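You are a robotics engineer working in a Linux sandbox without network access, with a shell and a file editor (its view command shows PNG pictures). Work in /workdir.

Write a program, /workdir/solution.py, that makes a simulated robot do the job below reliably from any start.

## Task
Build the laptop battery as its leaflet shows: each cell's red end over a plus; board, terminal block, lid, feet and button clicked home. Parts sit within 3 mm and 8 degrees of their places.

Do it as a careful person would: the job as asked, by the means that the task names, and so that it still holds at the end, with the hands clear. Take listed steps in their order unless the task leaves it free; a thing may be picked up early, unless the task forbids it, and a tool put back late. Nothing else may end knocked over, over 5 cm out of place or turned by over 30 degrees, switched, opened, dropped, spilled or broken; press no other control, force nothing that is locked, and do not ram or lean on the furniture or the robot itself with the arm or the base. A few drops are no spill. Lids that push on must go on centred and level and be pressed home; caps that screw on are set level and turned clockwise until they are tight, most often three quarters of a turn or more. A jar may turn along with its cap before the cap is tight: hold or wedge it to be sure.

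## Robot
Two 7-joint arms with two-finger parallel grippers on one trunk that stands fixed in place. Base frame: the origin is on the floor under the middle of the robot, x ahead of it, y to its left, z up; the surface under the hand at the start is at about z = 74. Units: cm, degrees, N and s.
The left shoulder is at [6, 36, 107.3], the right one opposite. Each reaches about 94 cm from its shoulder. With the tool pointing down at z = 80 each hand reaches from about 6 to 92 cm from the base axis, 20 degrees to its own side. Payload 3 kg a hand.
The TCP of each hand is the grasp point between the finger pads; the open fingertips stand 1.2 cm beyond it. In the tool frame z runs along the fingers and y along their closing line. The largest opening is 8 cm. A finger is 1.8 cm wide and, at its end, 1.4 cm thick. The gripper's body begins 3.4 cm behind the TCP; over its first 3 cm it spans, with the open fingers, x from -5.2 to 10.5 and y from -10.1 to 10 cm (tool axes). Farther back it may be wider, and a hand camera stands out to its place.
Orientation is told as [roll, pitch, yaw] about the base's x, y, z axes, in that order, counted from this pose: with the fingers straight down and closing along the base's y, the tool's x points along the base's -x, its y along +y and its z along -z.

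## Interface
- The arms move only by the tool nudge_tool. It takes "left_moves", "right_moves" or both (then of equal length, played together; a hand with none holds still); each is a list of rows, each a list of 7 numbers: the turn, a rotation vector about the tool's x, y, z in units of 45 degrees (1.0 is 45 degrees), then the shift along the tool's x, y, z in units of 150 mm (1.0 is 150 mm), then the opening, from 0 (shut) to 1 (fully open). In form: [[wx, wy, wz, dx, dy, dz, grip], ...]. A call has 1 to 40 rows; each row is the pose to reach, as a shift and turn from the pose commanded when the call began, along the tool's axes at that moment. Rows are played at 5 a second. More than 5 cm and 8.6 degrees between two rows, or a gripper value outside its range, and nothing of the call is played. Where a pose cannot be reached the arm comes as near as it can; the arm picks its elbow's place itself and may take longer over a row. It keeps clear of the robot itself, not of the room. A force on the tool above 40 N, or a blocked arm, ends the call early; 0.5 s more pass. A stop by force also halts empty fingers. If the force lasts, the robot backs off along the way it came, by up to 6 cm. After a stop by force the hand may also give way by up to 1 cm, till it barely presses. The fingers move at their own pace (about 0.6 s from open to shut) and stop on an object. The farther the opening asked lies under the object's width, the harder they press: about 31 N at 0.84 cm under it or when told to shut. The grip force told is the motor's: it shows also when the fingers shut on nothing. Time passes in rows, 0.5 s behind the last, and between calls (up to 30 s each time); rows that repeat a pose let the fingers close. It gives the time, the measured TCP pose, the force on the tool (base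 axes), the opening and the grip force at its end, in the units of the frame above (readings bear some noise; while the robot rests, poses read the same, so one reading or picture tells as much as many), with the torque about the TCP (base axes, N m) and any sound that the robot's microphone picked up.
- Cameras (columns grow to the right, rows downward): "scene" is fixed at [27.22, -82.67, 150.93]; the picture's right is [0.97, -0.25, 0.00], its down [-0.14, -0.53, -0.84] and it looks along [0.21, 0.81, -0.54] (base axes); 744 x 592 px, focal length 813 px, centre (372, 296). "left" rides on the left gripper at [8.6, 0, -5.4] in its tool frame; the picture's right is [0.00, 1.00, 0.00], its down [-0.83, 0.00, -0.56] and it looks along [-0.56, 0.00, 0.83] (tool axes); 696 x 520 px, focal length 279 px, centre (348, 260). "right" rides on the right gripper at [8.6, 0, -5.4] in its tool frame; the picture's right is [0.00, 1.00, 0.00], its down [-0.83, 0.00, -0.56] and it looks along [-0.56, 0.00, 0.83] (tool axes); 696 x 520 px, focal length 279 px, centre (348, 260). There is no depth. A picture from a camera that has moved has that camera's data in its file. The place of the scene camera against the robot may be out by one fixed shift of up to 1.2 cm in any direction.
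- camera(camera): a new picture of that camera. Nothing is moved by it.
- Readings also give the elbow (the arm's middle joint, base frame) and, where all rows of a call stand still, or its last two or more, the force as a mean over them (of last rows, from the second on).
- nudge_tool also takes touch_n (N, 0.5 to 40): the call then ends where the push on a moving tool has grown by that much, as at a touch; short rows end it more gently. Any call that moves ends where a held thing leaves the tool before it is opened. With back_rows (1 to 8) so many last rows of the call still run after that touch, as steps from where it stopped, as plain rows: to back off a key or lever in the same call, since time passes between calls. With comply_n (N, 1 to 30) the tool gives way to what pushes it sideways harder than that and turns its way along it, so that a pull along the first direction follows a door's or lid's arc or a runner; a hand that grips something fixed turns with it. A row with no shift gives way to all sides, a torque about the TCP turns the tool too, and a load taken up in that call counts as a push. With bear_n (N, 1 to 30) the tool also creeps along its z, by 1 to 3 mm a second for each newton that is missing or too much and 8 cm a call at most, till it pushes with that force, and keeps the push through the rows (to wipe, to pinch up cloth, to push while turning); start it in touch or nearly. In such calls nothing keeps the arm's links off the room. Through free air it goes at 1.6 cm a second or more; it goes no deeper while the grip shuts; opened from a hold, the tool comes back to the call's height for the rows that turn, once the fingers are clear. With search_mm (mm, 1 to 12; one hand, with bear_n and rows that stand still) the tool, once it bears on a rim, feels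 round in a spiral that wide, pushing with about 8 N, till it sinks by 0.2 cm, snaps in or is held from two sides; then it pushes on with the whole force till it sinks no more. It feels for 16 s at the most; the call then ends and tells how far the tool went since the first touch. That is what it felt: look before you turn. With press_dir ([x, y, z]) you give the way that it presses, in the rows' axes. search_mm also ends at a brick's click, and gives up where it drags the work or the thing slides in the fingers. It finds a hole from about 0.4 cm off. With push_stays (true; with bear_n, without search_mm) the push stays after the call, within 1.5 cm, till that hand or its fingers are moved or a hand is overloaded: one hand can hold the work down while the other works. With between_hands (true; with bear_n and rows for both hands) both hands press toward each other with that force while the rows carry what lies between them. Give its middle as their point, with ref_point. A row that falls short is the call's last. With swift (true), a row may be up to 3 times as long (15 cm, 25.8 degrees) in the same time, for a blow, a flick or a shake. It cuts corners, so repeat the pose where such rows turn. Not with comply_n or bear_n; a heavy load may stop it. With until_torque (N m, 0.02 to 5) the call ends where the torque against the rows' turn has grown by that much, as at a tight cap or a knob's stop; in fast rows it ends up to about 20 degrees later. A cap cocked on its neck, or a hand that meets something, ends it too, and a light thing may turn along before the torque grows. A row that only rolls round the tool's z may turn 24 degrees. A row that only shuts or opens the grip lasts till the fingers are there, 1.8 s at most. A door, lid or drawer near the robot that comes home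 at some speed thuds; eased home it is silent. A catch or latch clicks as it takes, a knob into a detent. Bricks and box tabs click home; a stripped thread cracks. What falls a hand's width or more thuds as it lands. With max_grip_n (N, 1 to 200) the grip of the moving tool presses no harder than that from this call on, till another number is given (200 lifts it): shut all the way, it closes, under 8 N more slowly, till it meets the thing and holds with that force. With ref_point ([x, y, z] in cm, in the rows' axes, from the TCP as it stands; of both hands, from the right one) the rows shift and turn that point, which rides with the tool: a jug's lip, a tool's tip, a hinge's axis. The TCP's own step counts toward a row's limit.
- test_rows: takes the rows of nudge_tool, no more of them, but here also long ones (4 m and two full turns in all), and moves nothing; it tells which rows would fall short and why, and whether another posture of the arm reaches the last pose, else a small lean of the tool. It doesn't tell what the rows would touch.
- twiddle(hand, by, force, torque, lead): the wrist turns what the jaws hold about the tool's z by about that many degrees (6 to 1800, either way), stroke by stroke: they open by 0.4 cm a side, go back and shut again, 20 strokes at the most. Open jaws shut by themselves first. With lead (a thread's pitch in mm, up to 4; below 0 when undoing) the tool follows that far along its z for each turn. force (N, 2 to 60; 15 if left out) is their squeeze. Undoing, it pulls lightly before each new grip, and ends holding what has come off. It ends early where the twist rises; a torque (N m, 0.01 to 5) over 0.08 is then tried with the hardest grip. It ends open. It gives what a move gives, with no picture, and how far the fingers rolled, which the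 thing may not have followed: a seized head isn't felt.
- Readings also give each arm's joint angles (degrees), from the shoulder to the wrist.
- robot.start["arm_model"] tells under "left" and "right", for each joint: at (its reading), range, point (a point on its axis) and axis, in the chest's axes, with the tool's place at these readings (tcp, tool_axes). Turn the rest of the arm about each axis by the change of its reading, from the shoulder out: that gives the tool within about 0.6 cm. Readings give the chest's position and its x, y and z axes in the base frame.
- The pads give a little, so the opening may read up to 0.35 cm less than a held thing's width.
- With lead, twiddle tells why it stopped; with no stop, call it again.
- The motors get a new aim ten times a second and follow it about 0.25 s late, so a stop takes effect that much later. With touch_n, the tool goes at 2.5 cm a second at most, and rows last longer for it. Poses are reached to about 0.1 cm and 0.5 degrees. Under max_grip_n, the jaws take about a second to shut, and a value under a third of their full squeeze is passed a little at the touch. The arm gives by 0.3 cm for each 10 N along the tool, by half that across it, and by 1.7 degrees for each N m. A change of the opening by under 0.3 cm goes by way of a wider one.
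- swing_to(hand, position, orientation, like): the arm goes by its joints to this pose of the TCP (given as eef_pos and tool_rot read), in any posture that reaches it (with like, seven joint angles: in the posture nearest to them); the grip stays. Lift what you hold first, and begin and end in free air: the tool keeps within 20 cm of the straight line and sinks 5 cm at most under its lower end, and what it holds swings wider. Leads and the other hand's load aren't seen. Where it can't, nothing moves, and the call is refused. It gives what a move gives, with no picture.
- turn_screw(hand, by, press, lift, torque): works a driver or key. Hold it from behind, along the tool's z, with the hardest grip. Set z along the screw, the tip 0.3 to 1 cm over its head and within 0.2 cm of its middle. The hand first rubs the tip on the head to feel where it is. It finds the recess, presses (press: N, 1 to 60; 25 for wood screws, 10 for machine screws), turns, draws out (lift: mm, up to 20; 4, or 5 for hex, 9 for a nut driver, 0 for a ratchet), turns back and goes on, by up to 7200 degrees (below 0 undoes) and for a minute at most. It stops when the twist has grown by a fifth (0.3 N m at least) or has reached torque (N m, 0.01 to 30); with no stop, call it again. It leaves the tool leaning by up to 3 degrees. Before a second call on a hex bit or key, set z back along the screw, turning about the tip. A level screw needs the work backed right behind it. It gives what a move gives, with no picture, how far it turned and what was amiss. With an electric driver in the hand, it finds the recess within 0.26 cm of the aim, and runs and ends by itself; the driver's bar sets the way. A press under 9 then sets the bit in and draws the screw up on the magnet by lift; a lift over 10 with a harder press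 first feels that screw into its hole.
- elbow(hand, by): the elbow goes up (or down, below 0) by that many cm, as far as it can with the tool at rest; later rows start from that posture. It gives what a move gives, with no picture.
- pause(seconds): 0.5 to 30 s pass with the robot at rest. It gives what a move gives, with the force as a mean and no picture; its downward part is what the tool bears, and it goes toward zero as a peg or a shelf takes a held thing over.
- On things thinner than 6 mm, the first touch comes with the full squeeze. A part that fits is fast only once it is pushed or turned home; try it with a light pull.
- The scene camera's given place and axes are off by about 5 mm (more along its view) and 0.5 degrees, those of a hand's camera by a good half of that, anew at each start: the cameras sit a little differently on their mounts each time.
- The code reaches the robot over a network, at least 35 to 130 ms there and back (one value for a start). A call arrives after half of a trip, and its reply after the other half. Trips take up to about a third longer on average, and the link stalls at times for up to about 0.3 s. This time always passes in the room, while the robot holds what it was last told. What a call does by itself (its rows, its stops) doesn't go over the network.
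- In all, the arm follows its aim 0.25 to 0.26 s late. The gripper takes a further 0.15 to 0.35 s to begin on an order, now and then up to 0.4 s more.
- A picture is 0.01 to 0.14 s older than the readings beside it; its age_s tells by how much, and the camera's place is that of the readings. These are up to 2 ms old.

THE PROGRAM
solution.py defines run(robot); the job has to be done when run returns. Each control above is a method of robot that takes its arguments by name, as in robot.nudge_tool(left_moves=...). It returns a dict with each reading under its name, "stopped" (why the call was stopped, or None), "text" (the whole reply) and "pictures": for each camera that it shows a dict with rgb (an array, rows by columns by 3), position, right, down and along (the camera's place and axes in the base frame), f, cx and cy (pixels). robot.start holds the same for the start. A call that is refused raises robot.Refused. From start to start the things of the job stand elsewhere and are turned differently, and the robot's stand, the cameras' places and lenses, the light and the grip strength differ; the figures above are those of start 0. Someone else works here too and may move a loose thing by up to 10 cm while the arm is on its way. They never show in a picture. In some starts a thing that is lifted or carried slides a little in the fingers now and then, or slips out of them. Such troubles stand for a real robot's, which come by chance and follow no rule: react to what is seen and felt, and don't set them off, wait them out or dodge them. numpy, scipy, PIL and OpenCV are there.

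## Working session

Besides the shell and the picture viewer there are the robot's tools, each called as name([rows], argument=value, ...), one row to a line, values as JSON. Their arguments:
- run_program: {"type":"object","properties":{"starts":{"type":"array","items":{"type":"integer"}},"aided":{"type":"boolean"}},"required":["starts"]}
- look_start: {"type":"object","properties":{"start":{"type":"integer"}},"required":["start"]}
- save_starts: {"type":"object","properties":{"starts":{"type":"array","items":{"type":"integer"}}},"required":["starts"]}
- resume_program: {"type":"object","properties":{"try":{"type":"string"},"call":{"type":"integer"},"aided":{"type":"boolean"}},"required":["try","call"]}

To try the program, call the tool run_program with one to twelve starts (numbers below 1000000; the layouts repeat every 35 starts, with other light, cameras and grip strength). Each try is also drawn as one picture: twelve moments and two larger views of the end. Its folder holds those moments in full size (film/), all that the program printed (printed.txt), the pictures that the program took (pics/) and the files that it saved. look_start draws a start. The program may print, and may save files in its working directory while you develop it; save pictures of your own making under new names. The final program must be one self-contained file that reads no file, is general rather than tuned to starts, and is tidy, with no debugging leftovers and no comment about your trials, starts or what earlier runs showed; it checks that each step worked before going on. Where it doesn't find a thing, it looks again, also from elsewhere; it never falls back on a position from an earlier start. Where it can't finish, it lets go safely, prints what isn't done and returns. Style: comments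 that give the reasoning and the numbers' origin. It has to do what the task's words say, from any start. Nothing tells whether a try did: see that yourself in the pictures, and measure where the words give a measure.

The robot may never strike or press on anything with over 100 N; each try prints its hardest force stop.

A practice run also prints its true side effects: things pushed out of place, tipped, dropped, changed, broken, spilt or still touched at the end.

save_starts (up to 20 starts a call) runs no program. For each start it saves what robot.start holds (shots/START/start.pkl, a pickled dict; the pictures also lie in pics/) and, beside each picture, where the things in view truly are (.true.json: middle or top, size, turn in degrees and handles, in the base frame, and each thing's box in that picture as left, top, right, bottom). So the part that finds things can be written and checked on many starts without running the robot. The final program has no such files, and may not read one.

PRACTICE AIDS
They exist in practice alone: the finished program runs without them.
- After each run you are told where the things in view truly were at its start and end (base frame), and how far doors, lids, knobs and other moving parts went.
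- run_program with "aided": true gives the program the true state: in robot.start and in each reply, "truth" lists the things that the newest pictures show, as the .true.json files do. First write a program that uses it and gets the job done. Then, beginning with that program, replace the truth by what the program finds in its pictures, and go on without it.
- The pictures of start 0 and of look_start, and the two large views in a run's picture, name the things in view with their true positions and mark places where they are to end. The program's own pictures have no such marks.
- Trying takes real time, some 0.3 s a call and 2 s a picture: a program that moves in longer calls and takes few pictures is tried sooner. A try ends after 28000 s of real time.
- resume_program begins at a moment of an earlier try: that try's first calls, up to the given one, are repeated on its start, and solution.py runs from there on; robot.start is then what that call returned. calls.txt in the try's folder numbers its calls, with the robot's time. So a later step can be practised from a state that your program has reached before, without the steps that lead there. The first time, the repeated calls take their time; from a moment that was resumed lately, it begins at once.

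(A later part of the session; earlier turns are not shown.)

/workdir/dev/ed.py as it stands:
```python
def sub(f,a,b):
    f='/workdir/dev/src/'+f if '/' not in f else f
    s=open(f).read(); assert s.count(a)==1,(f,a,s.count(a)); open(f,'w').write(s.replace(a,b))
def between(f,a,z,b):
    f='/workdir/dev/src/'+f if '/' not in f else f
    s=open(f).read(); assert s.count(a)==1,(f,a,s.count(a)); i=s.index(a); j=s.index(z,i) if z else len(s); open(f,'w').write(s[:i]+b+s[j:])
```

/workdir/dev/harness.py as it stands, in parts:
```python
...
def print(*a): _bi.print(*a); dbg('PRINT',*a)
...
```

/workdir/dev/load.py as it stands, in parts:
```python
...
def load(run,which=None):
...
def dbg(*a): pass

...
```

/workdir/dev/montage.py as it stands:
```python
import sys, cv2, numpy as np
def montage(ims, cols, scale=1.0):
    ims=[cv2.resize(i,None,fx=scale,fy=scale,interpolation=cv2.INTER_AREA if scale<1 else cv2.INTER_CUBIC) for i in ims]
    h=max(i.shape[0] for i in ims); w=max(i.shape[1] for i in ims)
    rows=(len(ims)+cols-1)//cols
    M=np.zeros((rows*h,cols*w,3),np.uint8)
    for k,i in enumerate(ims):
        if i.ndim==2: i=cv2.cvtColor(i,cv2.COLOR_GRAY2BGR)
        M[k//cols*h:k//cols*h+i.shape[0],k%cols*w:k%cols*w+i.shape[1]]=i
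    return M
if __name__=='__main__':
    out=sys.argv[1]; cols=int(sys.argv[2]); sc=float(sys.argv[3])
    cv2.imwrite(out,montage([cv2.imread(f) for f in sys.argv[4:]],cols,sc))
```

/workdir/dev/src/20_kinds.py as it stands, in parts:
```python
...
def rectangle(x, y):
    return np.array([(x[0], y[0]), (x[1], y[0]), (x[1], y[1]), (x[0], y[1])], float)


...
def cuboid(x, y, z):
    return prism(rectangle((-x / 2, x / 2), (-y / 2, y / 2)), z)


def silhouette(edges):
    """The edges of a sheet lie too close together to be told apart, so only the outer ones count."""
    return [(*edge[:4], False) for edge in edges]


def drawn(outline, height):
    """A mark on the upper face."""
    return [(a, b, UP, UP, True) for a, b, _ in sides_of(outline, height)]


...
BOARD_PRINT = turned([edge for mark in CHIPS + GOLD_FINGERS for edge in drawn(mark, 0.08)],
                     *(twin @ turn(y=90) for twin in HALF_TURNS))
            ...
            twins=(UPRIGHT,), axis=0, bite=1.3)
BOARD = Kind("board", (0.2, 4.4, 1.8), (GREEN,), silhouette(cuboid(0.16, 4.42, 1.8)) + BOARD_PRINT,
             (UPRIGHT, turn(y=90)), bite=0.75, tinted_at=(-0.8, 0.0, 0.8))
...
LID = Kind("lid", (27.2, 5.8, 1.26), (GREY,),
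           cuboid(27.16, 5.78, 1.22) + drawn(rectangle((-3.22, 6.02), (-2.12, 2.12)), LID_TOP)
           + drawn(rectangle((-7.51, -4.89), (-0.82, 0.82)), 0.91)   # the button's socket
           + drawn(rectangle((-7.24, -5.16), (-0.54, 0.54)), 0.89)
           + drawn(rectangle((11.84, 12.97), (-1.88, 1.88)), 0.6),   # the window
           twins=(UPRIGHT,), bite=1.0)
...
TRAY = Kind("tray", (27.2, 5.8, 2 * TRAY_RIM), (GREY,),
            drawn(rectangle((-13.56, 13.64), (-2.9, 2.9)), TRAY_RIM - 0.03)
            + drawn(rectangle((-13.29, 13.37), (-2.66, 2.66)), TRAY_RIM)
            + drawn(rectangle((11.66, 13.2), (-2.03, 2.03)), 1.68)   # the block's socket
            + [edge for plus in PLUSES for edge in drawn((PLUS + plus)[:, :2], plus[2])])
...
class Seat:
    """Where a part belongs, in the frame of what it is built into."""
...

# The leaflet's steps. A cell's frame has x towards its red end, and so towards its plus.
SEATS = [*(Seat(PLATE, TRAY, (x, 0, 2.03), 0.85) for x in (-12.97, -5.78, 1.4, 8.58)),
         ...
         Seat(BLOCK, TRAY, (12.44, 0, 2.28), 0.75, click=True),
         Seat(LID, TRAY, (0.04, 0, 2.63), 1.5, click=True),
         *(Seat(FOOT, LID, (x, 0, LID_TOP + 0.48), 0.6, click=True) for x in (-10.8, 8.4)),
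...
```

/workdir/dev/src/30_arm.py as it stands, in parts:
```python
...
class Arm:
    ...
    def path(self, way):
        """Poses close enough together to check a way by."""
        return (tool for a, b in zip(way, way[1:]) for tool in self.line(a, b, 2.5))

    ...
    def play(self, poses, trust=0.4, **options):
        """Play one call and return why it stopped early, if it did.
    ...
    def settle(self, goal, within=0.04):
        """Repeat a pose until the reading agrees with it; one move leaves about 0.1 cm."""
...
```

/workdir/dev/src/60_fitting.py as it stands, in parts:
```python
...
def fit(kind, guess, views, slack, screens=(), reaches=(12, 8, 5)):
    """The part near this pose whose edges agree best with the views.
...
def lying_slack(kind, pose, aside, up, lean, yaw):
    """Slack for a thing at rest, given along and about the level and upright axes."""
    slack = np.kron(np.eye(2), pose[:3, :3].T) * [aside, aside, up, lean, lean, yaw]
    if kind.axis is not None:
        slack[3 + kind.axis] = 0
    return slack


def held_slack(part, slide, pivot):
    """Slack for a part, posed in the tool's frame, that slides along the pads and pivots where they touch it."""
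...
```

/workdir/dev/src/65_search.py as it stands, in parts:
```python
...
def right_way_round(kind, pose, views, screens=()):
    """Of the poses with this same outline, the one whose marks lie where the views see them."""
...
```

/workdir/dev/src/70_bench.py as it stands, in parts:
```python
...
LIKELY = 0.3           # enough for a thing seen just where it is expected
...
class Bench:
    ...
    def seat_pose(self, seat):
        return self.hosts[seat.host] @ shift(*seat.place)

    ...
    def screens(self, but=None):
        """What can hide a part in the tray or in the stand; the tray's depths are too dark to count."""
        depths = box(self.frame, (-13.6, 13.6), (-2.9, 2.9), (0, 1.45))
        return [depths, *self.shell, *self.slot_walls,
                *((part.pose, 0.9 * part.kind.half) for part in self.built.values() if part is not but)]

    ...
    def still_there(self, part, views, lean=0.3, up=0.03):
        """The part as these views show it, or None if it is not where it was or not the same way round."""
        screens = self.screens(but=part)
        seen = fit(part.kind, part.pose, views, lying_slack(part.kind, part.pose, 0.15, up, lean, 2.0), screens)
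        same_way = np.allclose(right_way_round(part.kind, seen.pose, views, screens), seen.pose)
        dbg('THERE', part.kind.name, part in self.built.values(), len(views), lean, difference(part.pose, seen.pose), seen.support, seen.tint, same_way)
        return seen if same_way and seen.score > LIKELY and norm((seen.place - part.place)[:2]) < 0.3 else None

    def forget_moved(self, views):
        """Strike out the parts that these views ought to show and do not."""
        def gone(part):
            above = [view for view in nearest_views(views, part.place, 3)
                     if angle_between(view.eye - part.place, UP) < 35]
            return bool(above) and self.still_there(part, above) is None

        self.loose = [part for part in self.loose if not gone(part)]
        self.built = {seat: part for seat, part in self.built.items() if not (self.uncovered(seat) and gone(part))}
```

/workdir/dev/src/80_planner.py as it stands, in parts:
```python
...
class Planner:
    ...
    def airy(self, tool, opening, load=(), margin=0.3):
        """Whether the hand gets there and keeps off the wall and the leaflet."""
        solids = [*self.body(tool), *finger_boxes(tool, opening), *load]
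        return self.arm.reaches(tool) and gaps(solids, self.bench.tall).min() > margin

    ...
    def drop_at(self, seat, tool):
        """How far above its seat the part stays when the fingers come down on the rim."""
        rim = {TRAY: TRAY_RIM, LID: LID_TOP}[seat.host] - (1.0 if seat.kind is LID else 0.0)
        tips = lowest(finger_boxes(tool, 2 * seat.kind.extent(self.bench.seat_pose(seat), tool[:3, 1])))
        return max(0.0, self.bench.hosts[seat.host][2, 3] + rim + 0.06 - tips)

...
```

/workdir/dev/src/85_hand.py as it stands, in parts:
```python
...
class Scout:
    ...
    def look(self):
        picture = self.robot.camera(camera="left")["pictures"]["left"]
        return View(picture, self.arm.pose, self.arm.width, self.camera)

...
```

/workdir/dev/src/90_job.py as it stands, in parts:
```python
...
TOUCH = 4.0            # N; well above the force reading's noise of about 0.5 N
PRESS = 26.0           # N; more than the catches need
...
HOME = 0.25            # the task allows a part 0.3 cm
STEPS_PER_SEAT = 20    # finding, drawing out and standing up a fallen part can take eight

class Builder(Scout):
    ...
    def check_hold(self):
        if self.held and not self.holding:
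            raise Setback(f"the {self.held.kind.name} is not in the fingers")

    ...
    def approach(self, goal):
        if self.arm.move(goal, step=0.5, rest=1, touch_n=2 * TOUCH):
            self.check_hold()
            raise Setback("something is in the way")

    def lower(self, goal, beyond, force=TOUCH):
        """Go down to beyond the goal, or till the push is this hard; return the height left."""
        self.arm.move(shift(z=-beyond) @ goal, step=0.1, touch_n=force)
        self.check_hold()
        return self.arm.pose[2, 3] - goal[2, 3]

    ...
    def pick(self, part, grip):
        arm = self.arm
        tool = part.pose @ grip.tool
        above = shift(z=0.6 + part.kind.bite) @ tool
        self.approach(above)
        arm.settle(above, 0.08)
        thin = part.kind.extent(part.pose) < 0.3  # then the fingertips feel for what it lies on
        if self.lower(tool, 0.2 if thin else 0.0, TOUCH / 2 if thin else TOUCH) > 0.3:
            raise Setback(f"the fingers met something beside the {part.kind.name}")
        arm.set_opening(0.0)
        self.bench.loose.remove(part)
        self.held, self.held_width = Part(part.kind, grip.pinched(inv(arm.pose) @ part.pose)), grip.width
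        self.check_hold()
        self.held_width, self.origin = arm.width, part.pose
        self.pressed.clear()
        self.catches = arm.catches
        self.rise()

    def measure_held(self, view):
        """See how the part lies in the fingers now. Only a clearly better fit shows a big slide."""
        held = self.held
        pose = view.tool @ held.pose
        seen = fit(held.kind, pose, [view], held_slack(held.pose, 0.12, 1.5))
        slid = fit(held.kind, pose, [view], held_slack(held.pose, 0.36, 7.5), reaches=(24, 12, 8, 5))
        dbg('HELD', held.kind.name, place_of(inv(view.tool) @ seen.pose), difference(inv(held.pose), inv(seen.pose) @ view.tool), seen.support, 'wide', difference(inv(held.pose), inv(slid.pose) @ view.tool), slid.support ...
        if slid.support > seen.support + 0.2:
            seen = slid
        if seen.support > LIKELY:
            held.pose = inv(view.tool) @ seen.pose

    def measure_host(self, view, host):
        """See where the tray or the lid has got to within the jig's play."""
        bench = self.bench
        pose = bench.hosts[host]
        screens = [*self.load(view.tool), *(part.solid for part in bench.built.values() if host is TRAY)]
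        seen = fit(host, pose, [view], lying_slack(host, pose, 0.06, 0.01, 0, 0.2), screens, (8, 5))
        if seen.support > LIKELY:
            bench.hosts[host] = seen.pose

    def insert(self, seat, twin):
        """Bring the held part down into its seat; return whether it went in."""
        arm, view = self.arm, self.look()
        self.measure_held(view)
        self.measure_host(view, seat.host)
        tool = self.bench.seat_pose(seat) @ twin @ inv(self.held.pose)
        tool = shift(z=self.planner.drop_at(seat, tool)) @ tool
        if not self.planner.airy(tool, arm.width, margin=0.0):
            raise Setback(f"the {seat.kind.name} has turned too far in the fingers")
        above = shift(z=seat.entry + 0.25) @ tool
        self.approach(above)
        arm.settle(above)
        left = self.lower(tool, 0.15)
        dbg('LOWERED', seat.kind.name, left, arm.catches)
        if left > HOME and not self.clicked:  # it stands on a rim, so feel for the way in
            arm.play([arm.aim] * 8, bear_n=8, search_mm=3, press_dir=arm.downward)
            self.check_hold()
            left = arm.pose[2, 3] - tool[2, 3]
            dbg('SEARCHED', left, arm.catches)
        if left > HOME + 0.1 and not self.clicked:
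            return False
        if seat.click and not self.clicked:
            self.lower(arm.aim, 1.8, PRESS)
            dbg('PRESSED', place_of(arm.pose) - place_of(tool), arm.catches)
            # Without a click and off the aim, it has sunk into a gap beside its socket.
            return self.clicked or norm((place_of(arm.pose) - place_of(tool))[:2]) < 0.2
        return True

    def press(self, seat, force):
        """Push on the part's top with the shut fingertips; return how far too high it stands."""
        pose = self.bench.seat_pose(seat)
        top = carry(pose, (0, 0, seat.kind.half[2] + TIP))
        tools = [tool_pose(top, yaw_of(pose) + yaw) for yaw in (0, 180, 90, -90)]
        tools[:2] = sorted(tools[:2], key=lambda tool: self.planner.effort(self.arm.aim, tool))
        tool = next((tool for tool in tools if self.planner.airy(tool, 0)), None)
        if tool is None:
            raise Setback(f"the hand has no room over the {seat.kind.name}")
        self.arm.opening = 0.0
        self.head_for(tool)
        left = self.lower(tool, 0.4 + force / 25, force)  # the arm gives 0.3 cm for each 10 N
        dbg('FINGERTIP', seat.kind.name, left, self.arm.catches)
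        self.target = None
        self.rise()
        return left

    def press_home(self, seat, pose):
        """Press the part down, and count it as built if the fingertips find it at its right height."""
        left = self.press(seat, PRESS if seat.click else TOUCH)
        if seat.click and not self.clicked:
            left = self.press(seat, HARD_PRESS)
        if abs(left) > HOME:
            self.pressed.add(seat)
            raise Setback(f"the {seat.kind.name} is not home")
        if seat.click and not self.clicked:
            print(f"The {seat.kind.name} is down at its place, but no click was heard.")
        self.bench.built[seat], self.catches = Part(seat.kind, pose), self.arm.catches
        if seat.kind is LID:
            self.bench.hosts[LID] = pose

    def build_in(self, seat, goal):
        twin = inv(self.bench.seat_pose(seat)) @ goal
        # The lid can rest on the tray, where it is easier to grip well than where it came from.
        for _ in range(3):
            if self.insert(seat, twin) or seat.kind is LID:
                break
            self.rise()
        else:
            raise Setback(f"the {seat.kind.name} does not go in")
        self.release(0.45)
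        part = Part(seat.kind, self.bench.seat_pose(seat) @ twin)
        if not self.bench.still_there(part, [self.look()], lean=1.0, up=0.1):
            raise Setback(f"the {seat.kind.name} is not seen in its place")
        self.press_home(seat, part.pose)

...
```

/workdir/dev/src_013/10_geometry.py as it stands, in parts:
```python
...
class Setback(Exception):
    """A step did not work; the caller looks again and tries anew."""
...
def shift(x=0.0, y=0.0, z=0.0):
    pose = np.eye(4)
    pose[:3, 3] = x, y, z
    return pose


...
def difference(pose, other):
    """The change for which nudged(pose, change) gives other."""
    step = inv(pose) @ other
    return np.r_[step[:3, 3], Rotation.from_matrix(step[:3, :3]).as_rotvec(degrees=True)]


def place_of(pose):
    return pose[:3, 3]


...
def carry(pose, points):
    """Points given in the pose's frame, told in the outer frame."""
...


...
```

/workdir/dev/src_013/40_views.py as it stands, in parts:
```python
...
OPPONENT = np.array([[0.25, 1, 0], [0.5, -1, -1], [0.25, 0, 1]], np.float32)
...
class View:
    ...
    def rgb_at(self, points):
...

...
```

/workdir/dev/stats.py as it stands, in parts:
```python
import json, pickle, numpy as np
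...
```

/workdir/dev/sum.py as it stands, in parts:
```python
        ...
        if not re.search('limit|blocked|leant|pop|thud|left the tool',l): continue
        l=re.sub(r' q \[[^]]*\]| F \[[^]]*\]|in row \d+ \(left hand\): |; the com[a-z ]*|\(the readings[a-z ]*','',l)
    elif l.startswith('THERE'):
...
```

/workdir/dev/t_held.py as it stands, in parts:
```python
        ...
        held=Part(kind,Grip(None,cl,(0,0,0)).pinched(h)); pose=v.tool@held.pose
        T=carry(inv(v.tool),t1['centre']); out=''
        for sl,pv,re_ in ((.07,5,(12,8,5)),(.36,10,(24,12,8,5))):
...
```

```bash
cd /workdir && export OMP_NUM_THREADS=1 && python - <<'E'
exec(open('dev/ed.py').read())
sub('20_kinds.py','silhouette(cuboid(0.16, 4.42, 1.8)) + BOARD_PRINT,','cuboid(0.16, 4.42, 1.8) + BOARD_PRINT,')
between('20_kinds.py','def silhouette(edges)','def drawn(','')
E
cat > dev/t_face.py <<'E'
src=open('dev/t_held.py').read()
import sys; sys.argv=['x','board']
src=src[:src.index("        T=carry(inv(v.tool)")]+"        CASES.append((run,k1,v,held,t1))\n"
CASES=[]; exec(src)
rows=[]
for run,k,v,held,t in CASES:
    if t['tilt']>1: continue
    pose=v.tool@held.pose; q=fit(BOARD,pose,[v],held_slack(held,.07,.01)).pose
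    s=np.sign(carry(inv(q),v.eye)[0])
    zs=np.arange(-1.2,1.3,.01)
    def prof(ys): return np.mean([v.rgb_at(carry(q,np.c_[np.full(len(zs),s*.08),np.full(len(zs),y),zs])) for y in ys],0)
    def edges(p,wins):
        g=norm(np.gradient(p,axis=0)@OPPONENT,axis=1); return [zs[m][g[m].argmax()] for m in [(zs>a)&(zs<b) for a,b in wins]]
    gold=prof(np.linspace(-1.78,1.78,10)[1:-1]); gap=prof(np.linspace(-1.78,1.78,10)[:-1]+.198); chip=prof([-1.2,-1,-.8,.8,1,1.2])
    ys=np.arange(-2.5,2.5,.01)
    def profy(z,wins):
        p=v.rgb_at(carry(q,np.c_[np.full(len(ys),s*.08),ys,np.full(len(ys),z)])); g=norm(np.gradient(p,axis=0)@OPPONENT,axis=1); return [ys[m][g[m].argmax()] for m in [(ys>a)&(ys<b) for a,b in wins]]
    r=np.r_[edges(gold,[(-1.05,-.7),(-.55,-.25)]),edges(gap,[(-1.05,-.7)]),edges(chip,[(-.25,.1),(.5,.8),(.8,1.15)]),profy(.3,[(-2.4,-2.05),(-1.7,-1.3),(-.7,-.3),(.3,.7),(1.3,1.7),(2.05,2.4)]),profy(-.65,[(-2.35,-2.05),(-2.02,-1.8),(-1.76,-1.58),(1.58,1.76),(1.8,2.02),(2.05,2.35)])]
    print(run[5:].replace('_start',':').ljust(7),r); rows.append(r)
print('median ',np.median(rows,0))
E
python dev/t_face.py
```

```text
013:1   [-0.85 -0.36 -0.94 -0.16  0.69  1.02 -2.19 -1.49 -0.49  0.5   1.48  2.18 -2.33 -1.9  -1.69  1.66  1.9   2.19]
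013:11  [-1.02 -0.38 -1.02 -0.14  0.7   1.01 -2.19 -1.51 -0.5   0.5   1.47  2.17 -2.33 -1.9  -1.67  1.7   1.9   2.16]
013:12  [-0.87 -0.39 -0.85 -0.15  0.7   1.   -2.19 -1.5  -0.52  0.51  1.51  2.18 -2.19 -1.92 -1.69  1.69  1.92  2.19]
013:3   [-0.89 -0.4  -0.89 -0.14  0.73  1.   -2.19 -1.5  -0.51  0.5   1.49  2.14 -2.18 -1.89 -1.67  1.69  1.89  2.19]
013:5   [-0.84 -0.38 -0.83 -0.15  0.7   1.01 -2.19 -1.49 -0.49  0.5   1.5   2.2  -2.18 -1.88 -1.69  1.67  1.89  2.19]
013:6   [-0.87 -0.39 -0.87 -0.14  0.69  1.03 -2.2  -1.52 -0.51  0.51  1.5   2.2  -2.18 -1.93 -1.69  1.7   1.9   2.31]
013:7   [-0.81 -0.38 -0.8  -0.15  0.7   1.02 -2.38 -1.49 -0.51  0.5   1.49  2.13 -2.17 -1.89 -1.68  1.69  1.89  2.18]
013:9   [-0.92 -0.34 -0.76 -0.11  0.7   1.   -2.17 -1.48 -0.52  0.48  1.48  2.12 -2.17 -1.92 -1.69  1.7   1.89  2.18]
016:5   [-0.85 -0.39 -0.85 -0.16  0.71  0.9  -2.2  -1.52 -0.52  0.51  1.51  2.2  -2.19 -1.91 -1.69  1.71  1.9   2.2 ]
016:8   [-0.87 -0.37 -0.85 -0.14  0.69  0.98 -2.33 -1.5  -0.52  0.51  1.5   2.16 -2.19 -1.93 -1.7   1.68  1.9   2.17]
017:10  [-0.87 -0.37 -0.89 -0.14  0.72  0.99 -2.21 -1.5  -0.53  0.5   1.5   2.22 -2.27 -1.91 -1.67  1.67  1.93  2.28]
017:34  [-0.86 -0.43 -0.84 -0.15  0.7   0.99 -2.18 -1.49 -0.5   0.5   1.48  2.17 -2.3  -1.94 -1.68  1.7   1.9   2.19]
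017:6   [-0.88 -0.37 -0.86 -0.18  0.68  1.03 -2.15 -1.5  -0.51  0.51  1.49  2.15 -2.24 -1.9  -1.71  1.67  1.92  2.24]
median  [-0.87 -0.38 -0.85 -0.15  0.7   1.   -2.19 -1.5  -0.51  0.5   1.49  2.17 -2.19 -1.91 -1.69  1.69  1.9   2.19]
```

```bash
cd /workdir && export OMP_NUM_THREADS=1 && python - <<'E'
exec(open('dev/ed.py').read())
between('20_kinds.py','CHIPS = ','BOARD_PRINT','''CHIPS = [rectangle((-0.68, 0.17), (y - 0.5, y + 0.5)) for y in (-1.0, 1.0)]
GOLD_FINGERS = [rectangle((0.4, 0.88), (y - 0.11, y + 0.11)) for y in np.linspace(-1.8, 1.8, 10)]
''')
sub('20_kinds.py','cuboid(0.16, 4.42, 1.8)','cuboid(0.16, 4.38, 1.76)')
E
python dev/t_held.py board
```

```text
013:1 66 prior  0.09 -0.04 true tilt  0  |  0.04 -0.04 t -0 s0.66 |  0.04 -0.03 t -1 s0.66
013:11 56 prior  0.09  0.03 true tilt  1  |  0.03  0.01 t  1 s0.68 |  0.03  0.02 t  0 s0.70
013:12 91 prior  0.01  0.04 true tilt  1  |  0.03  0.02 t -1 s0.65 |  0.03  0.02 t -1 s0.67
013:13 71 prior  0.13  0.09 true tilt  2  |  0.04 -0.01 t -1 s0.69 |  0.05 -0.01 t -1 s0.69
013:2 71 prior  0.06 -0.03 true tilt  3  |  0.04 -0.05 t  5 s0.63 |  0.04 -0.05 t  5 s0.63
013:3 71 prior  0.01  0.02 true tilt  1  | -0.01  0.04 t  0 s0.68 | -0.01  0.04 t  0 s0.69
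013:5 72 prior  0.02  0.00 true tilt  0  |  0.00 -0.01 t  1 s0.72 | -0.00 -0.01 t  1 s0.73
013:6 75 prior  0.01 -0.04 true tilt  1  |  0.01 -0.07 t  0 s0.66 |  0.01 -0.08 t  0 s0.65
013:7 61 prior  0.04 -0.02 true tilt  1  |  0.04 -0.02 t  2 s0.73 |  0.05 -0.03 t  2 s0.73
013:9 69 prior  0.13  0.01 true tilt  1  |  0.03 -0.01 t -4 s0.47 | -0.02  0.04 t -5 s0.49
016:21 66 prior -0.06 -0.03 true tilt  2  | -0.02 -0.05 t -2 s0.68 | -0.02 -0.05 t -2 s0.67
016:5 64 prior  0.07  0.01 true tilt  1  |  0.04  0.02 t  1 s0.79 |  0.03  0.03 t  1 s0.79
016:8 66 prior  0.11  0.01 true tilt  1  |  0.03 -0.02 t -1 s0.60 |  0.02 -0.01 t -1 s0.60
017:10 66 prior -0.01  0.01 true tilt  1  | -0.02  0.00 t -2 s0.63 | -0.03  0.01 t -2 s0.62
017:17 94 prior  0.05 -0.01 true tilt  2  |  0.02 -0.03 t  2 s0.71 |  0.02 -0.03 t  2 s0.71
017:18 80 prior  0.00  0.01 true tilt  2  |  0.03 -0.00 t  2 s0.73 |  0.04 -0.01 t  2 s0.73
017:19 64 prior -0.05  0.04 true tilt  8  | -0.01 -0.01 t  8 s0.69 |  0.01 -0.03 t  9 s0.69
017:20 67 prior  0.02  0.04 true tilt  9  |  0.01  0.03 t  9 s0.72 |  0.02  0.03 t  9 s0.72
017:20 68 prior  0.11  0.04 true tilt 14  | -0.01 -0.03 t 12 s0.66 | -0.00 -0.06 t 13 s0.68
017:22 69 prior -0.04  0.06 true tilt  9  | -0.03  0.01 t  9 s0.77 | -0.03  0.00 t  9 s0.77
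017:25 84 prior -0.02  0.06 true tilt  2  | -0.03  0.03 t  2 s0.69 | -0.02  0.02 t  2 s0.70
017:29 51 prior  0.07  0.04 true tilt 13  | -0.02  0.07 t-15 s0.63 | -0.06  0.10 t-16 s0.62
017:31 79 prior  0.03  0.00 true tilt  7  | -0.02 -0.02 t -9 s0.62 | -0.04 -0.01 t-10 s0.62
017:31 80 prior  0.05 -0.01 true tilt  3  |  0.01 -0.07 t -5 s0.61 | -0.00 -0.06 t -6 s0.62
017:31 81 prior  0.05 -0.01 true tilt  2  |  0.00 -0.05 t -9 s0.57 | -0.04 -0.02 t-10 s0.57
017:34 72 prior  0.01  0.01 true tilt  0  |  0.01 -0.00 t  1 s0.67 |  0.01 -0.00 t  1 s0.66
017:6 90 prior  0.11 -0.01 true tilt  0  |  0.05 -0.01 t  0 s0.64 |  0.03  0.00 t  0 s0.64
017:8 74 prior -0.04  0.01 true tilt  5  | -0.07  0.02 t  5 s0.59 | -0.07  0.01 t  5 s0.60
```

```bash
cd /workdir && for r in runs/01[3-7]_*; do echo -n "${r:5} "; grep -E "^(LOWERED|SEARCHED|PRESSED|FINGERTIP)" $r/log.txt | awk '/LOWERED/{on=($2=="board")} on && !/FINGERTIP [^b]/{printf "%s | ",$0}' | sed 's/  */ /g; s/LOWERED board/L/g; s/FINGERTIP board/F/g; s/SEARCHED/S/g; s/PRESSED/P/g' | cut -c1-170; echo; done | grep -v '^$'
```

```text
013_start1 L -0.04 ['snap'] | F -0.03 ['snap'] | 
013_start11 L -0.01 ['snap'] | F -0.0 ['snap'] | 
013_start12 L 0.03 ['snap'] | F -0.03 ['snap'] | 
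013_start13 L 0.0 ['snap'] | F -0.06 ['snap'] | 
013_start17 
013_start2 L -0.05 ['snap'] | F -0.02 ['snap'] | 
013_start25 
013_start3 L -0.01 ['snap'] | F 0.03 ['snap'] | 
013_start5 L 0.0 ['snap'] | F -0.0 ['snap'] | 
013_start6 L -0.04 ['snap'] | F -0.06 ['snap'] | 
013_start7 L -0.05 ['snap'] | F -0.04 ['snap'] | 
013_start9 L -0.05 [] | P -0.08 [] | F -0.02 ['snap'] | 
014_start0 
014_start11 
014_start2 
015_start21 
015_start5 
015_start8 
016_start21 L 0.47 [] | S 0.02 ['snap'] | F -0.01 ['snap'] | 
016_start5 L -0.01 ['snap'] | F 0.02 ['snap'] | 
016_start8 L 0.64 [] | S -0.06 [] | P -0.15 [] | F -0.23 [] | F -1.02 [] | 
017_start10 L 0.75 0 | S 0.1 1 | F 0.01 1 | 
017_start17 L 0.08 1 | F -0.0 1 | 
017_start18 L 0.04 1 | F -0.04 1 | 
017_start19 L 0.04 0 | P [-0. -0.05 -0.19] 1 | F -0.07 1 | 
017_start20 L 0.55 0 | S -0.11 0 | P [ 0.16 -0.28 -0.11] 0 | L -0.02 0 | P [ 0.1 -0.01 -0.06] 0 | F -0.66 0 | F -0.68 0 | 
017_start22 L 0.71 0 | S -0.0 0 | P [ 0.08 0.08 -0.05] 0 | F -0.01 1 | 
017_start25 L 0.64 0 | S 0.12 1 | F 0.0 1 | 
017_start29 L 0.49 0 | S -0.04 0 | P [ 0.07 -0.08 -0.09] 0 | F 0.03 1 | 
017_start31 L 0.81 0 | S 0.08 0 | P [ 0.17 -0.33 0.01] 0 | L 0.7 0 | S -0.0 0 | P [ 0.46 -0.29 -0.03] 0 | L 0.0 0 | P [ 0.18 -0.06 -0.05] 0 | 
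017_start34 L 0.08 1 | F -0.0 1 | 
017_start6 L 0.04 1 | F -0.01 1 | 
017_start8 L 0.08 1 | F -0.01 1 | 
```

```bash
cd /workdir && python dev/sum.py 017 20 | tail -n +12 | head -50; grep -n "did not arrive" runs/017_start20/log.txt | head -3
```

```text
254 p49 PLAN cell False 4.0 [42.42 48.14 75.85 3.65 14.55 -0. 76.18] 1.8 
277 p54 EXAMINED cell [41.66 -9.09 74.91] 0.0 [41.66 -9.1 74.9] [-0. 0. 1.] 0.77 
277 p54 PLAN cell True 0.21 [41.66 -9.1 75.74 -0.02 -0.02 0. -43.87] 1.8 
296 p57 PLAN cell False 4.78 [58.08 48.97 75.83 6.64 13.45 -0. 63.73] 1.8 
320 p62 EXAMINED cell [41.51 -9.06 74.97] 0.0 [41.59 -9.02 74.91] [0. -0. 1.] 0.79 
320 p62 PLAN cell True 0.82 [41.59 -9.02 75.75 0.01 0.02 -0. -206.15] 1.8 
338 p65 THERE cell False 1 1.0 [-0.16 -0.1 0.28 0. 1.82 0.08] 0.7 0.79 True 
341 p65 PLAN board True 0.01 [46.44 7.82 76.8 8.98 0.34 -0. -91.42] 4.4 
373 p69 THERE board False 1 1.0 [-0.14 -0.05 -0.01 -0.01 -0.32 0.14] 0.26 0.07 True 
373 p69 PRINT Looking again, as the board is not seen in its place. 
412 p88 EXAMINED board [58.65 5.07 75.62] 0.43 [58.73 5.27 75.36] [0.01 0.07 1.] 0.4 
422 p88 PRINT Looking again, as the board is not home. 
437 p95 EXAMINED board [58.76 4.47 75.88] 0.62 [58.78 4.48 75.83] [-0. 0.89 0.46] 0.59 
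437 p95 PRINT Looking again, as there is no way to grip a board. 
443 p98 PRINT Looking again, as there is no way to grip a board. 
449 p101 PRINT Looking again, as there is no way to grip a board. 
455 p104 PRINT Looking again, as there is no way to grip a board. 
461 p107 PRINT Looking again, as there is no way to grip a board. 
464 p108 PRINT Looking again, as the hand did not arrive (out of reach). 
467 p109 PRINT Looking again, as the hand did not arrive (out of reach). 
470 p110 PRINT Looking again, as the hand did not arrive (out of reach). 
473 p111 PRINT Looking again, as the hand did not arrive (out of reach). 
476 p112 PRINT Looking again, as the hand did not arrive (out of reach). 
479 p113 PRINT Looking again, as the hand did not arrive (out of reach). 
482 p114 PRINT Looking again, as the hand did not arrive (out of reach). 
482 p114 PRINT Not built in: board, block, lid, foot, foot, button. 
482 p114 REAL 1056 cpu 62 
654:PRINT Looking again, as the hand did not arrive (out of reach).
658:PRINT Looking again, as the hand did not arrive (out of reach).
662:PRINT Looking again, as the hand did not arrive (out of reach).
```

```bash
cd /workdir && for r in 013_start9 017_start22 017_start19; do echo $r; grep -B6 -A12 "^LOWERED board" runs/$r/log.txt | sed -E 's/ q \[[^]]*\] e -?[0-9]+//; s/in row [0-9]+ \(left hand\): //; s/the force on the tool changed by as much as was asked/TOUCH/; s/; the com[a-z ]*//; s/\{.touch_n.: ([0-9.]*)\}/T\1/; s/, / /g; s/  */ /g' | grep -v "truth.*plate\| pic " | cut -c1-170; done; sed -n 648,658p runs/017_start20/log.txt | cut -c1-200
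```

```text
013_start9
 . 296 t452 [63.79 10.48 78.47] [-0.1 -5.6 -89.9] F [-0.4 -0.1 0.1] w 4.31 | board [0.1 0. 1.4] tilt 6
 . 297 t454 [63.76 10.35 78.35] [-0.1 -5.6 -89.9] F [-0.9 0.0 0.0] w 4.31 | board [-0. 0. 1.4] tilt 6
 . 298 t455 [63.66 10.38 78.34] [-0.1 -5.6 -89.9] F [-0.6 0.3 0.0] w 4.31 | board [0.1 0. 1.3] tilt 6
 . 299 t456 [63.79 10.37 78.36] [-0.1 -5.6 -89.9] F [-0.5 0.2 0.2] w 4.31 | board [-0. 0. 1.4] tilt 6
 . 300 t457 [63.72 10.4 78.45] [-0.1 -5.6 -89.9] F [0.1 0.2 0.0] w 4.31 | board [ 0. -0. 1.4] tilt 6
 . 301 t459 T4.0 [63.73 10.39 77.35] [-0.1 -5.6 -90.0] F [0.1 0.1 2.6] w 4.31 | board [ 0. -0. 1.4] tilt 6
LOWERED board -0.05 []
 . 302 t462 T26.0 [63.79 10.39 77.32] [-0.1 -5.6 -90.0] F [-1.5 -0.6 4.2] w 4.31 TOUCH| board [0. 0. 1.3] tilt 6
PRESSED -0.08 []
 . 303 t463 [63.78 10.4 77.33] [-0.1 -5.6 -90.0] F [0.6 0.0 0.3] w 4.82 | board [ 0. -0.2 1.3] tilt 6
 . 304 t465 [63.72 10.36 80.23] [-0.1 -5.6 -90.0] F [-0.1 0.1 0.5] w 4.82 
 . 305 t466 [63.72 10.21 80.18] [0.2 0.0 -90.0] F [0.5 1.2 -0.4] w 0.01 
 . 306 t468 [63.76 10.16 79.02] [0.2 0.0 -90.0] F [0.3 -0.2 0.1] w 0.01 
 . 307 t472 T26.0 [63.82 10.07 78.13] [0.2 -0.1 -89.9] F [-1.6 0.2 4.3] w 0.01 TOUCH{'heard': 'snap'} | board [ 0.1 -0.1 2.1] tilt 0
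FINGERTIP board -0.02 ['snap']
 . 308 t473 [63.74 10.25 80.09] [0.0 -0.1 -89.9] F [-0.2 0.9 -1.4] w 0.01 
 truth protection board [63.7 10.2 76. ] uvz [10.36 0. 2.01] yaw -90.0 tilt 0 tool [-0.04 -0.04 4.09] held 
017_start22
 . 334 t584 [63.68 10.15 78.35] [0.3 0.8 -90.3] F [-0.5 -0.2 -0.4] w 4.35 | board [-0.1 0. 1.3] tilt 8
 . 335 t585 [63.69 10.15 78.35] [0.3 0.8 -90.3] F [-0.1 0.4 0.2] w 4.35 | board [-0.1 0. 1.3] tilt 8
 . 336 t586 [63.69 10.16 78.34] [0.1 0.3 -89.8] F [0.3 -0.8 0.2] w 4.35 | board [-0.1 0. 1.3] tilt 8
 . 337 t587 [63.81 10.22 78.33] [0.6 0.1 -90.3] F [-0.1 0.4 0.4] w 4.35 | board [-0.1 -0. 1.3] tilt 8
 . 338 t588 [63.68 10.16 78.32] [0.1 0.3 -90.3] F [0.1 0.0 -0.6] w 4.35 | board [-0.1 0. 1.3] tilt 8
 . 339 t590 T4.0 [63.72 10.15 78.03] [0.1 0.3 -90.3] F [0.6 0.2 0.5] w 4.35 TOUCH| board [-0.1 -0. 1.3] tilt 8
LOWERED board 0.71 0
 . 340 t593 {'bear_n': 8 'search_mm': 3} [63.78 10.27 77.32] [0.0 1.0 -90.7] F [-0.2 0.6 1.1] w 4.35 it sank and bears again or is held from two sides{'the left tool went
SEARCHED -0.0 0
 . 341 t597 T26.0 [63.8 10.25 77.27] [0.0 1.0 -90.7] F [-1.6 1.0 3.7] w 4.35 TOUCH| board [-0.1 0. 1.3] tilt 7
PRESSED [ 0.08 0.08 -0.05] 0
 . 342 t599 [63.79 10.26 77.28] [0.0 1.0 -90.7] F [0.1 -0.2 -0.5] w 4.82 | board [-0.1 0. 1.3] tilt 6
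 . 343 t600 [63.82 10.18 79.25] [0.0 1.0 -90.7] F [-0.2 -0.1 -0.7] w 4.82 
 truth protection board [63.8 10.2 76. ] uvz [10.34 0.09 2.02] yaw -90.0 tilt 6 tool [-0.04 -0.02 3.25] held 
THERE board False 1 1.0 [-0.15 0.07 0.06 -0.21 0.52 -0.33] 0.68 0.89 True
 . 345 t602 [63.75 10.26 79.22] [0.2 0.1 -89.9] F [0.7 0.0 -0.2] w 0.0 
 . 346 t606 T26.0 [63.67 10.15 78.07] [0.3 0.1 -90.0] F [-5.3 -1.0 11.5] w 0.0 {'heard': 'snap'} | board [-0.1 0.1 2.2] tilt 2
017_start19
 truth protection board [48.8 15.3 78.8] uvz [10.25 0.09 4.79] yaw -90.0 tilt 8 tool [-0.09 0.02 1.43] held [0.06 0. 1.45]
HELD board [-0.03 -0.01 1.44] [ 0.04 0. 0.01 -0.2 1.92 0.11] 0.4 wide [-0.1 0. 0.23 -0.25 5.92 0.18] 0.41
 . 345 t620 T8.0 [48.72 15.15 78.63] [0.2 1.8 -90.0] F [0.1 -0.3 0.0] w 4.31 | board [-0.1 -0. 1.4] tilt 7
 . 346 t621 [48.73 15.28 78.51] [0.2 1.8 -90.0] F [-0.5 0.0 -0.2] w 4.31 | board [-0.1 -0. 1.4] tilt 7
 . 347 t624 T4.0 [48.74 15.3 77.52] [0.2 1.8 -90.1] F [-0.1 0.0 2.8] w 4.31 | board [-0.1 -0. 1.5] tilt 7
LOWERED board 0.04 0
 . 348 t627 T26.0 [48.74 15.25 77.29] [0.2 2.1 -90.1] F [-2.0 0.0 3.3] w 4.31 TOUCH{'heard': 'snap'} | board [-0.1 -0. 1.3] tilt 4
PRESSED [-0. -0.05 -0.19] 1
 . 349 t629 [48.73 15.25 77.3] [0.2 2.1 -90.1] F [-0.2 0.0 0.4] w 4.72 | board [-0.1 -0. 1.3] tilt 0
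 . 350 t630 [48.74 15.41 79.31] [0.2 2.1 -90.1] F [-0.4 -0.3 -0.1] w 4.72 
 truth protection board [48.7 15.2 76. ] uvz [10.35 -0.01 1.99] yaw -90.0 tilt 0 tool [-0.33 -0.05 3.3 ] held 
THERE board False 1 1.0 [ 0.13 0.01 0.04 0.63 -1.52 -0.59] 0.48 0.9 True
 . 352 t632 [48.75 15.45 79.3] [-0.1 0.3 -89.6] F [-0.5 -0.6 1.4] w 0.01 
 . 353 t636 T26.0 [48.71 15.36 78.1] [0.0 0.0 -89.9] F [-5.6 5.0 17.7] w 0.01 | board [-0.3 0.1 2.1] tilt 0
 . 354 t639 T26.0 [48.73 15.33 78.11] [0.1 -0.2 -89.9] F [0.2 0.1 6.7] w 1.41 the force on the tool passed its limit at 42 N (the readings are from | board [-0.1 -0. 2.1]
FINGERTIP board -0.07 1
  . 460 t789  [31.79, -35.33, 88.15] [-0.2, 12.0, 179.7] F [-0.1, -0.2, -0.2] w 8.0 q [60, 50, 18, 74, -30, 57, -93] e 9   
  . 461 pic 107
PRINT Looking again, as there is no way to grip a board.
  . 462 t796  [30.53, -35.26, 87.9] [0.3, 11.8, 179.9] F [-0.4, 1.1, 0.2] w 8.0 q [50, 54, 35, 74, -45, 61, -86] e 11   
  . 463 pic 108
  . 464 t798  [27.33, -33.52, 87.88] [0.3, 11.8, 179.9] F [-0.7, 0.2, 0.1] w 8.0 q [32, 69, 68, 81, -76, 77, -73] e 14  {'left hand out of reach, approached as far as the arm can': 'row 2 (row 2: the 
PRINT Looking again, as the hand did not arrive (out of reach).
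  . 465 t799  [30.6, -35.41, 87.73] [-0.1, 12.2, 179.8] F [-0.2, -0.2, 0.5] w 8.0 q [35, 71, 66, 72, -76, 78, -78] e 12   
  . 466 pic 109
  . 467 t800  [27.41, -33.32, 88.06] [0.0, 12.2, 179.8] F [0.3, 0.2, 0.0] w 8.0 q [31, 68, 68, 81, -76, 77, -72] e 14  {'left hand out of reach, approached as far as the arm can': 'row 2 (row 2: the a
PRINT Looking again, as the hand did not arrive (out of reach).
```

```bash
cd /workdir && export OMP_NUM_THREADS=1 && cat > dev/t_end.py <<'E'
exec(open('dev/load.py').read())
for run in sorted(glob.glob('runs/%s_*'%sys.argv[1])):
    if not os.path.exists(run+'/cal.npz'): continue
    tray=np.load(run+'/cal.npz')['tray']; ms=[json.loads(l) for l in open(run+'/views.jsonl')]
    out=''
    for m,names in ((ms[2],('tray','shell')),(ms[-2],('tray','shell','lid','foot','button'))):
        for t in m['truth'] or []:
            if t['name'].endswith(names): out+=' %s%s'%(t['name'][-4:],np.round(carry(inv(tray),t['centre'])[:2],2))
        out+=' |'
    print(run[5:],' '.join(out.split()))
E
python dev/t_end.py '01[367]'; grep -hE "^LOWERED (foot|button|lid|term)" runs/01[67]_*/log.txt | awk '{k=$2; v=($2=="terminal")?$4:$3; s[k]=s[k]" "v} END{for(k in s) print k, s[k]}'
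```

```text
013_start1 | lid[0.06 0.01] foot[8.46 0.12] foot[-10.74 -0.01] tton[-6.14 -0. ] |
013_start11 | lid[ 0.04 -0. ] foot[-10.76 -0. ] foot[ 8.44 -0. ] tton[-6.16 -0. ] |
013_start12 hell[ 0.04 -0.01] | lid[0.04 0.09] foot[-10.76 -0.05] foot[8.44 0.11] tton[-6.16 -0.03] hell[0.04 0.09] |
013_start13 | lid[0.14 0.09] foot[ 8.54 -0.03] foot[-10.66 0.11] tton[-6.06 0.1 ] |
013_start17 | lid[ 2.07 10.79] foot[18.35 -4.73] foot[18.56 4.57] tton[ 10.63 -16.82] |
013_start2 | lid[0.15 0.1 ] foot[8.55 0.09] foot[-10.65 0.01] tton[-6.05 0. ] |
013_start25 | lid[ 0.76 13.09] foot[ 13.22 -13.53] foot[25.53 -8.35] tton[ 25.82 -12.45] |
013_start3 hell[ 0.03 -0.01] | lid[0.13 0.09] foot[ 8.53 -0.03] foot[-10.67 0.11] tton[-6.07 0.1 ] hell[0.13 0.09] |
013_start5 | lid[3.74 6.7 ] foot[19.37 -3.45] foot[15.62 13.84] tton[15.38 -7.16] |
013_start6 | lid[ 1.74 10.3 ] foot[ 16.23 -16.21] foot[21.64 12.19] tton[23.84 7.79] |
013_start7 | lid[0.14 0.08] foot[-10.66 0.1 ] foot[ 8.54 -0.03] tton[-6.06 0.09] |
013_start9 | lid[0.06 0. ] foot[8.46 0.1 ] foot[-10.74 0. ] tton[-6.14 0. ] |
016_start21 | lid[0.04 0.09] foot[-10.76 -0.02] foot[8.44 0.09] tton[-6.16 -0.01] |
016_start5 | lid[ 0.05 -0.01] foot[ 8.45 -0.01] foot[-10.75 0.09] tton[-6.15 0.09] |
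016_start8 | lid[12.05 13.18] foot[10.24 -5.92] foot[-2.76 -6.01] tton[ 13.84 -10.32] |
017_start10 hell[ 0.05 -0.01] | lid[ 0.05 -0.01] foot[ 12.53 -19.62] foot[25.24 -6.74] tton[ 5.63 -19.02] |
017_start17 | lid[ 0.05 -0.01] foot[8.45 0.11] foot[-10.75 -0.13] tton[-6.15 -0.02] |
017_start18 | lid[0.05 0. ] foot[-10.75 0.13] foot[ 8.45 -0.01] tton[-6.15 0.02] |
017_start19 | lid[0.05 0.1 ] foot[-10.75 0.11] foot[ 8.45 -0.01] tton[-6.15 0.1 ] |
017_start20 hell[ 0.06 -0. ] | lid[ 2.67 10.5 ] foot[20.45 -4.33] foot[ 2.52 -20.9 ] tton[25.84 -7.84] |
017_start22 | lid[0.14 0.09] foot[8.54 0.09] foot[-10.66 0. ] tton[-6.06 -0. ] |
017_start25 | lid[ 0.05 -0.01] foot[-10.75 0.11] foot[ 8.45 -0.02] tton[-6.15 0.1 ] |
017_start29 | lid[0.96 1.8 ] foot[ 25.75 -11.03] foot[19.45 -7.72] tton[18.16 2.98] |
017_start31 hell[ 0.06 -0. ] | lid[ 1.05 11.2 ] foot[26.55 2.01] foot[24.36 -9.89] tton[ 17.26 -11.39] |
017_start34 | lid[ 0.05 -0.01] foot[ 8.45 -0.1 ] foot[-10.75 -0.03] tton[-6.15 -0.02] |
017_start6 | lid[0.14 0.1 ] foot[-10.66 -0.01] foot[8.54 0.1 ] tton[-6.06 -0.01] |
017_start8 | lid[0.15 0.1 ] foot[ 8.55 -0.02] foot[-10.65 0.11] tton[-6.05 0.11] |
terminal  0.03 0.44 0.62 0.64 0.53 0.74 0.59 0.06 -0.0 0.01 0.03 0.08 -0.01 -0.0 0.37 -0.02
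lid  0.12 0.2 0.18 0.33 0.92 0.27 0.16 0.15 0.14 0.13 0.2
foot  -0.04 -0.06 -0.02 -0.02 0.53 0.51 0.55 0.39 -0.04 -0.03 -0.05 -0.03 -0.02 -0.03 0.04 0.0 0.04 -0.0 -0.03 -0.08 0.24 -0.04 -0.04
button  0.01 0.0 0.17 0.07 -0.13 -0.03 -0.04 0.01 0.07 0.09
```

```bash
cd /workdir && export OMP_NUM_THREADS=1 && python - <<'E'
exec(open('dev/ed.py').read())
between('90_job.py','    def measure_held(self','    def press(self','''    def measure_held(self, view):
        """See how the part lies in the fingers now. Only a clearly better fit shows a big slide."""
        held = self.held
        pose = view.tool @ held.pose
        pivot = 5.0 if held.kind is BOARD else 1.5  # the pads have only the board's thin ends
        seen = fit(held.kind, pose, [view], held_slack(held, 0.08, pivot))
        slid = fit(held.kind, pose, [view], held_slack(held, 0.36, 10.0), reaches=(24, 12, 8, 5))
        dbg('HELD', held.kind.name, place_of(inv(view.tool) @ seen.pose), difference(inv(held.pose), inv(seen.pose) @ view.tool), seen.support, 'wide', difference(inv(held.pose), inv(slid.pose) @ view.tool), slid.support)
        if slid.support > seen.support + 0.2:
            seen = slid
        if seen.support > LIKELY:
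            held.pose = inv(view.tool) @ seen.pose

    def measure_lid(self, view):
        """Pressing the lid on can shift the battery by the jig's play of 0.1 cm each way."""
        pose = self.bench.built[LID_SEAT].pose
        seen = fit(LID, pose, [view], lying_slack(LID, pose, 0.06, 0.01, 0, 0.2), self.load(view.tool), (8, 5))
        dbg('HOST', difference(pose, seen.pose), seen.support)
        trusted = seen.support > LIKELY and norm(seen.place - place_of(pose)) < 0.18
        self.bench.hosts[LID] = seen.pose if trusted else pose

    def insert(self, seat, twin, aside):
        """Bring the held part down into its seat, aiming this far aside; return whether it went in."""
        arm, view = self.arm, self.look()
        self.measure_held(view)
        if seat.host is LID:
            self.measure_lid(view)
        tool = self.bench.seat_pose(seat) @ shift(*aside) @ twin @ inv(self.held.pose)
        drop = self.planner.drop_at(seat, tool)
        tool = shift(z=drop) @ tool
        if not self.planner.airy(tool, arm.width, margin=0.0):
            raise Setback(f"the {seat.kind.name} has turned too far in the fingers")
        above = shift(z=seat.entry + 0.25) @ tool
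        self.approach(above)
        arm.settle(above)
        left = self.lower(tool, 0.15)
        dbg('LOWERED', seat.kind.name, left, arm.catches)
        # On a rim, feel for the way in; but the board would only tip over in the fingers.
        if left > HOME and not self.clicked and seat.kind is not BOARD:
            arm.play([arm.aim] * 8, bear_n=8, search_mm=3, press_dir=arm.downward)
            self.check_hold()
            left = arm.pose[2, 3] - tool[2, 3]
            dbg('SEARCHED', left, arm.catches)
        if left > HOME + 0.1 and not self.clicked:
            return False
        if seat.click and not self.clicked:
            self.lower(arm.aim, 1.8, PRESS)
            dbg('PRESSED', place_of(arm.pose) - place_of(tool), arm.catches)
            # Without a click it may have sunk into a gap beside its socket, the thin board most easily.
            astray = norm((place_of(arm.pose) - place_of(tool))[:2]) > 0.2 or (seat.kind is BOARD and not drop)
            return self.clicked or not astray
        return True

''')
sub('90_job.py','''        for _ in range(3):
            if self.insert(seat, twin) or seat.kind is LID:''','''        for aside in PROBES if seat.kind is BOARD else PROBES[:3]:
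            if self.insert(seat, twin, aside) or seat.kind is LID:''')
sub('90_job.py','''STEPS_PER_SEAT =''','''# Aims beside a seat, as far apart as the chamfer of the board's slot takes in.
PROBES = ((0, 0), (0, 0), (0.1, 0), (-0.1, 0), (0, 0.1), (0, -0.1), (0.2, 0), (-0.2, 0))
STEPS_PER_SEAT =''')
sub('90_job.py','step=0.1, touch_n=force)','step=0.15 if force > TOUCH else 0.1, touch_n=force)')
sub('90_job.py','left = self.press(seat, PRESS if seat.click else TOUCH)','left = self.press(seat, PRESS if seat.click and not self.clicked else TOUCH)')
sub('90_job.py','''                bench.loose.remove(part)
                return self.press_home(*found)''','''                bench.loose.remove(part)
                self.catches = min(self.catches, sum(built.click for built in bench.built))
                return self.press_home(*found)''')
sub('20_kinds.py','''         Seat(LID, TRAY, (0.04, 0, 2.63), 1.5, click=True),''','''         LID_SEAT,''')
sub('20_kinds.py','''# The leaflet's steps.''','''LID_SEAT = Seat(LID, TRAY, (0.04, 0, 2.63), 1.5, click=True)
# The leaflet's steps.''')
between('70_bench.py','        screens = self.screens(but=part)\n','    def forget_moved','''        screens = self.screens(but=part)
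        for aside in (0.15, 0.04):  # with more freedom, a fit can stray to a neighbour's edges
            seen = fit(part.kind, part.pose, views, lying_slack(part.kind, part.pose, aside, up, lean, 2.0), screens)
            same_way = np.allclose(right_way_round(part.kind, seen.pose, views, screens), seen.pose)
            dbg('THERE', part.kind.name, part in self.built.values(), len(views), lean, difference(part.pose, seen.pose), seen.support, seen.tint, same_way)
            if norm((seen.place - part.place)[:2]) < 0.3:
                return seen if same_way and seen.score > LIKELY else None
        return None

''')
E
grep -hE "^FINGERTIP" runs/01[67]_*/log.txt | awk '{k=$2; v=($2=="terminal"||$2=="contact")?$4:$3; s[k]=s[k]" "v} END{for(k in s) print k, s[k]}' | cut -c1-400; python dev/sum.py 017 29 | tail -32 | head -20; python dev/pics.py 017:29:60,61,62,63
```

```text
terminal  0.02 0.09 0.06 0.08 0.05 0.08 0.07 0.07 0.06 0.08 0.07 0.05 0.08 0.07 0.05 0.06 0.08 0.05 0.04 0.02 -0.01 0.02 0.06 0.1 0.03 0.03 0.07
board  -0.01 0.02 -0.23 -1.02 0.01 -0.0 -0.04 -0.07 -0.66 -0.68 -0.01 0.0 0.03 -0.0 -0.01 -0.01
cell  -0.01 -0.02 -0.02 -0.03 -0.02 -0.02 0.02 0.02 0.02 0.02 0.03 0.01 -0.02 -0.03 -0.03 -0.03 -0.02 -0.03 0.01 0.0 -0.0 -0.0 0.0 0.0 0.02 -0.0 -0.0 -0.0 0.02 -0.01 -0.02 -0.03 -0.03 -0.03 -0.04 -0.03 -0.07 -0.05 -0.06 -0.05 -0.05 -0.05 -0.02 -0.03 0.0 -0.02 -0.05 -0.05 -0.02 0.01 -0.02 0.01 -0.02 -0.01 -0.03 -0.03 -0.02 -0.02 0.01 -0.0 0.04 0.06 0.03 0.04 0.03 0.05 -0.06 -0.07 -0.09 -0.06 -0.04 
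lid  -0.01 0.05 0.03 0.01 0.04 0.02 -0.04 -0.05 -0.0 0.01 0.03 0.02 0.02
foot  0.05 0.04 0.07 0.09 0.05 0.05 0.03 0.05 0.02 0.03 0.01 0.04 0.03 0.05 0.05 0.03 0.05 0.06 0.05 0.03 0.05 0.05
button  0.03 0.06 0.05 0.02 -0.0 0.02 0.01 -0.19 0.05 0.05 0.02
contact  0.05 0.07 0.05 0.05 0.07 0.08 0.06 0.05 0.01 0.02 0.01 0.0 0.04 0.05 0.05 0.06 0.03 0.03 0.03 0.02 0.04 0.01 -0.0 0.01 -0.01 -0.01 -0.04 -0.03 0.01 -0.03 0.0 -0.01 0.02 -0.0 -0.0 0.02 0.04 0.01 0.02 0.02 0.08 0.07 0.07 0.06 -0.01 -0.02 -0.03 -0.05 0.05 0.04 0.03 0.03 0.07 0.04 0.02 0.04 0.02 0.03 0.02 0.04
1281 p540 EXAMINED lid [61.84 29.55 77.26] 0.21 
1295 p547 EXAMINED lid [63.65 25.16 76.87] 0.27 
1327 p563 EXAMINED lid [62.18 29.65 77.62] 0.24 
1335 p567 EXAMINED lid [61.45 26.14 77.74] 0.21 
1343 p571 EXAMINED lid [62.38 24.43 78.14] 0.2 
1405 p602 EXAMINED lid [62.17 29.67 77.63] 0.26 
1413 p606 EXAMINED lid [62.5 24.84 78.11] 0.22 
1421 p610 EXAMINED lid [61.48 26.25 77.68] 0.21 
1453 p626 EXAMINED lid [62.16 29.55 77.21] 0.29 
1461 p630 EXAMINED lid [63.57 26.62 77.4] 0.27 
1469 p634 EXAMINED lid [62.13 30.09 77.1] 0.26 
1483 p641 EXAMINED lid [63.75 25.19 76.47] 0.26 
1515 p657 EXAMINED lid [63.67 25.18 76.14] 0.33 
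1523 p661 EXAMINED lid [62.18 30.1 77.58] 0.25 
1555 p677 EXAMINED lid [63.58 26.35 77.4] 0.27 
1563 p681 EXAMINED lid [63.59 29.77 77.4] 0.26 
1577 p688 EXAMINED lid [63.59 25.35 76.87] 0.28 
1609 p704 EXAMINED lid [62.17 30.1 77.63] 0.25 
1617 p708 EXAMINED lid [61.43 26.12 77.77] 0.21 
1679 p739 EXAMINED lid [62.16 29.61 77.65] 0.26 
```

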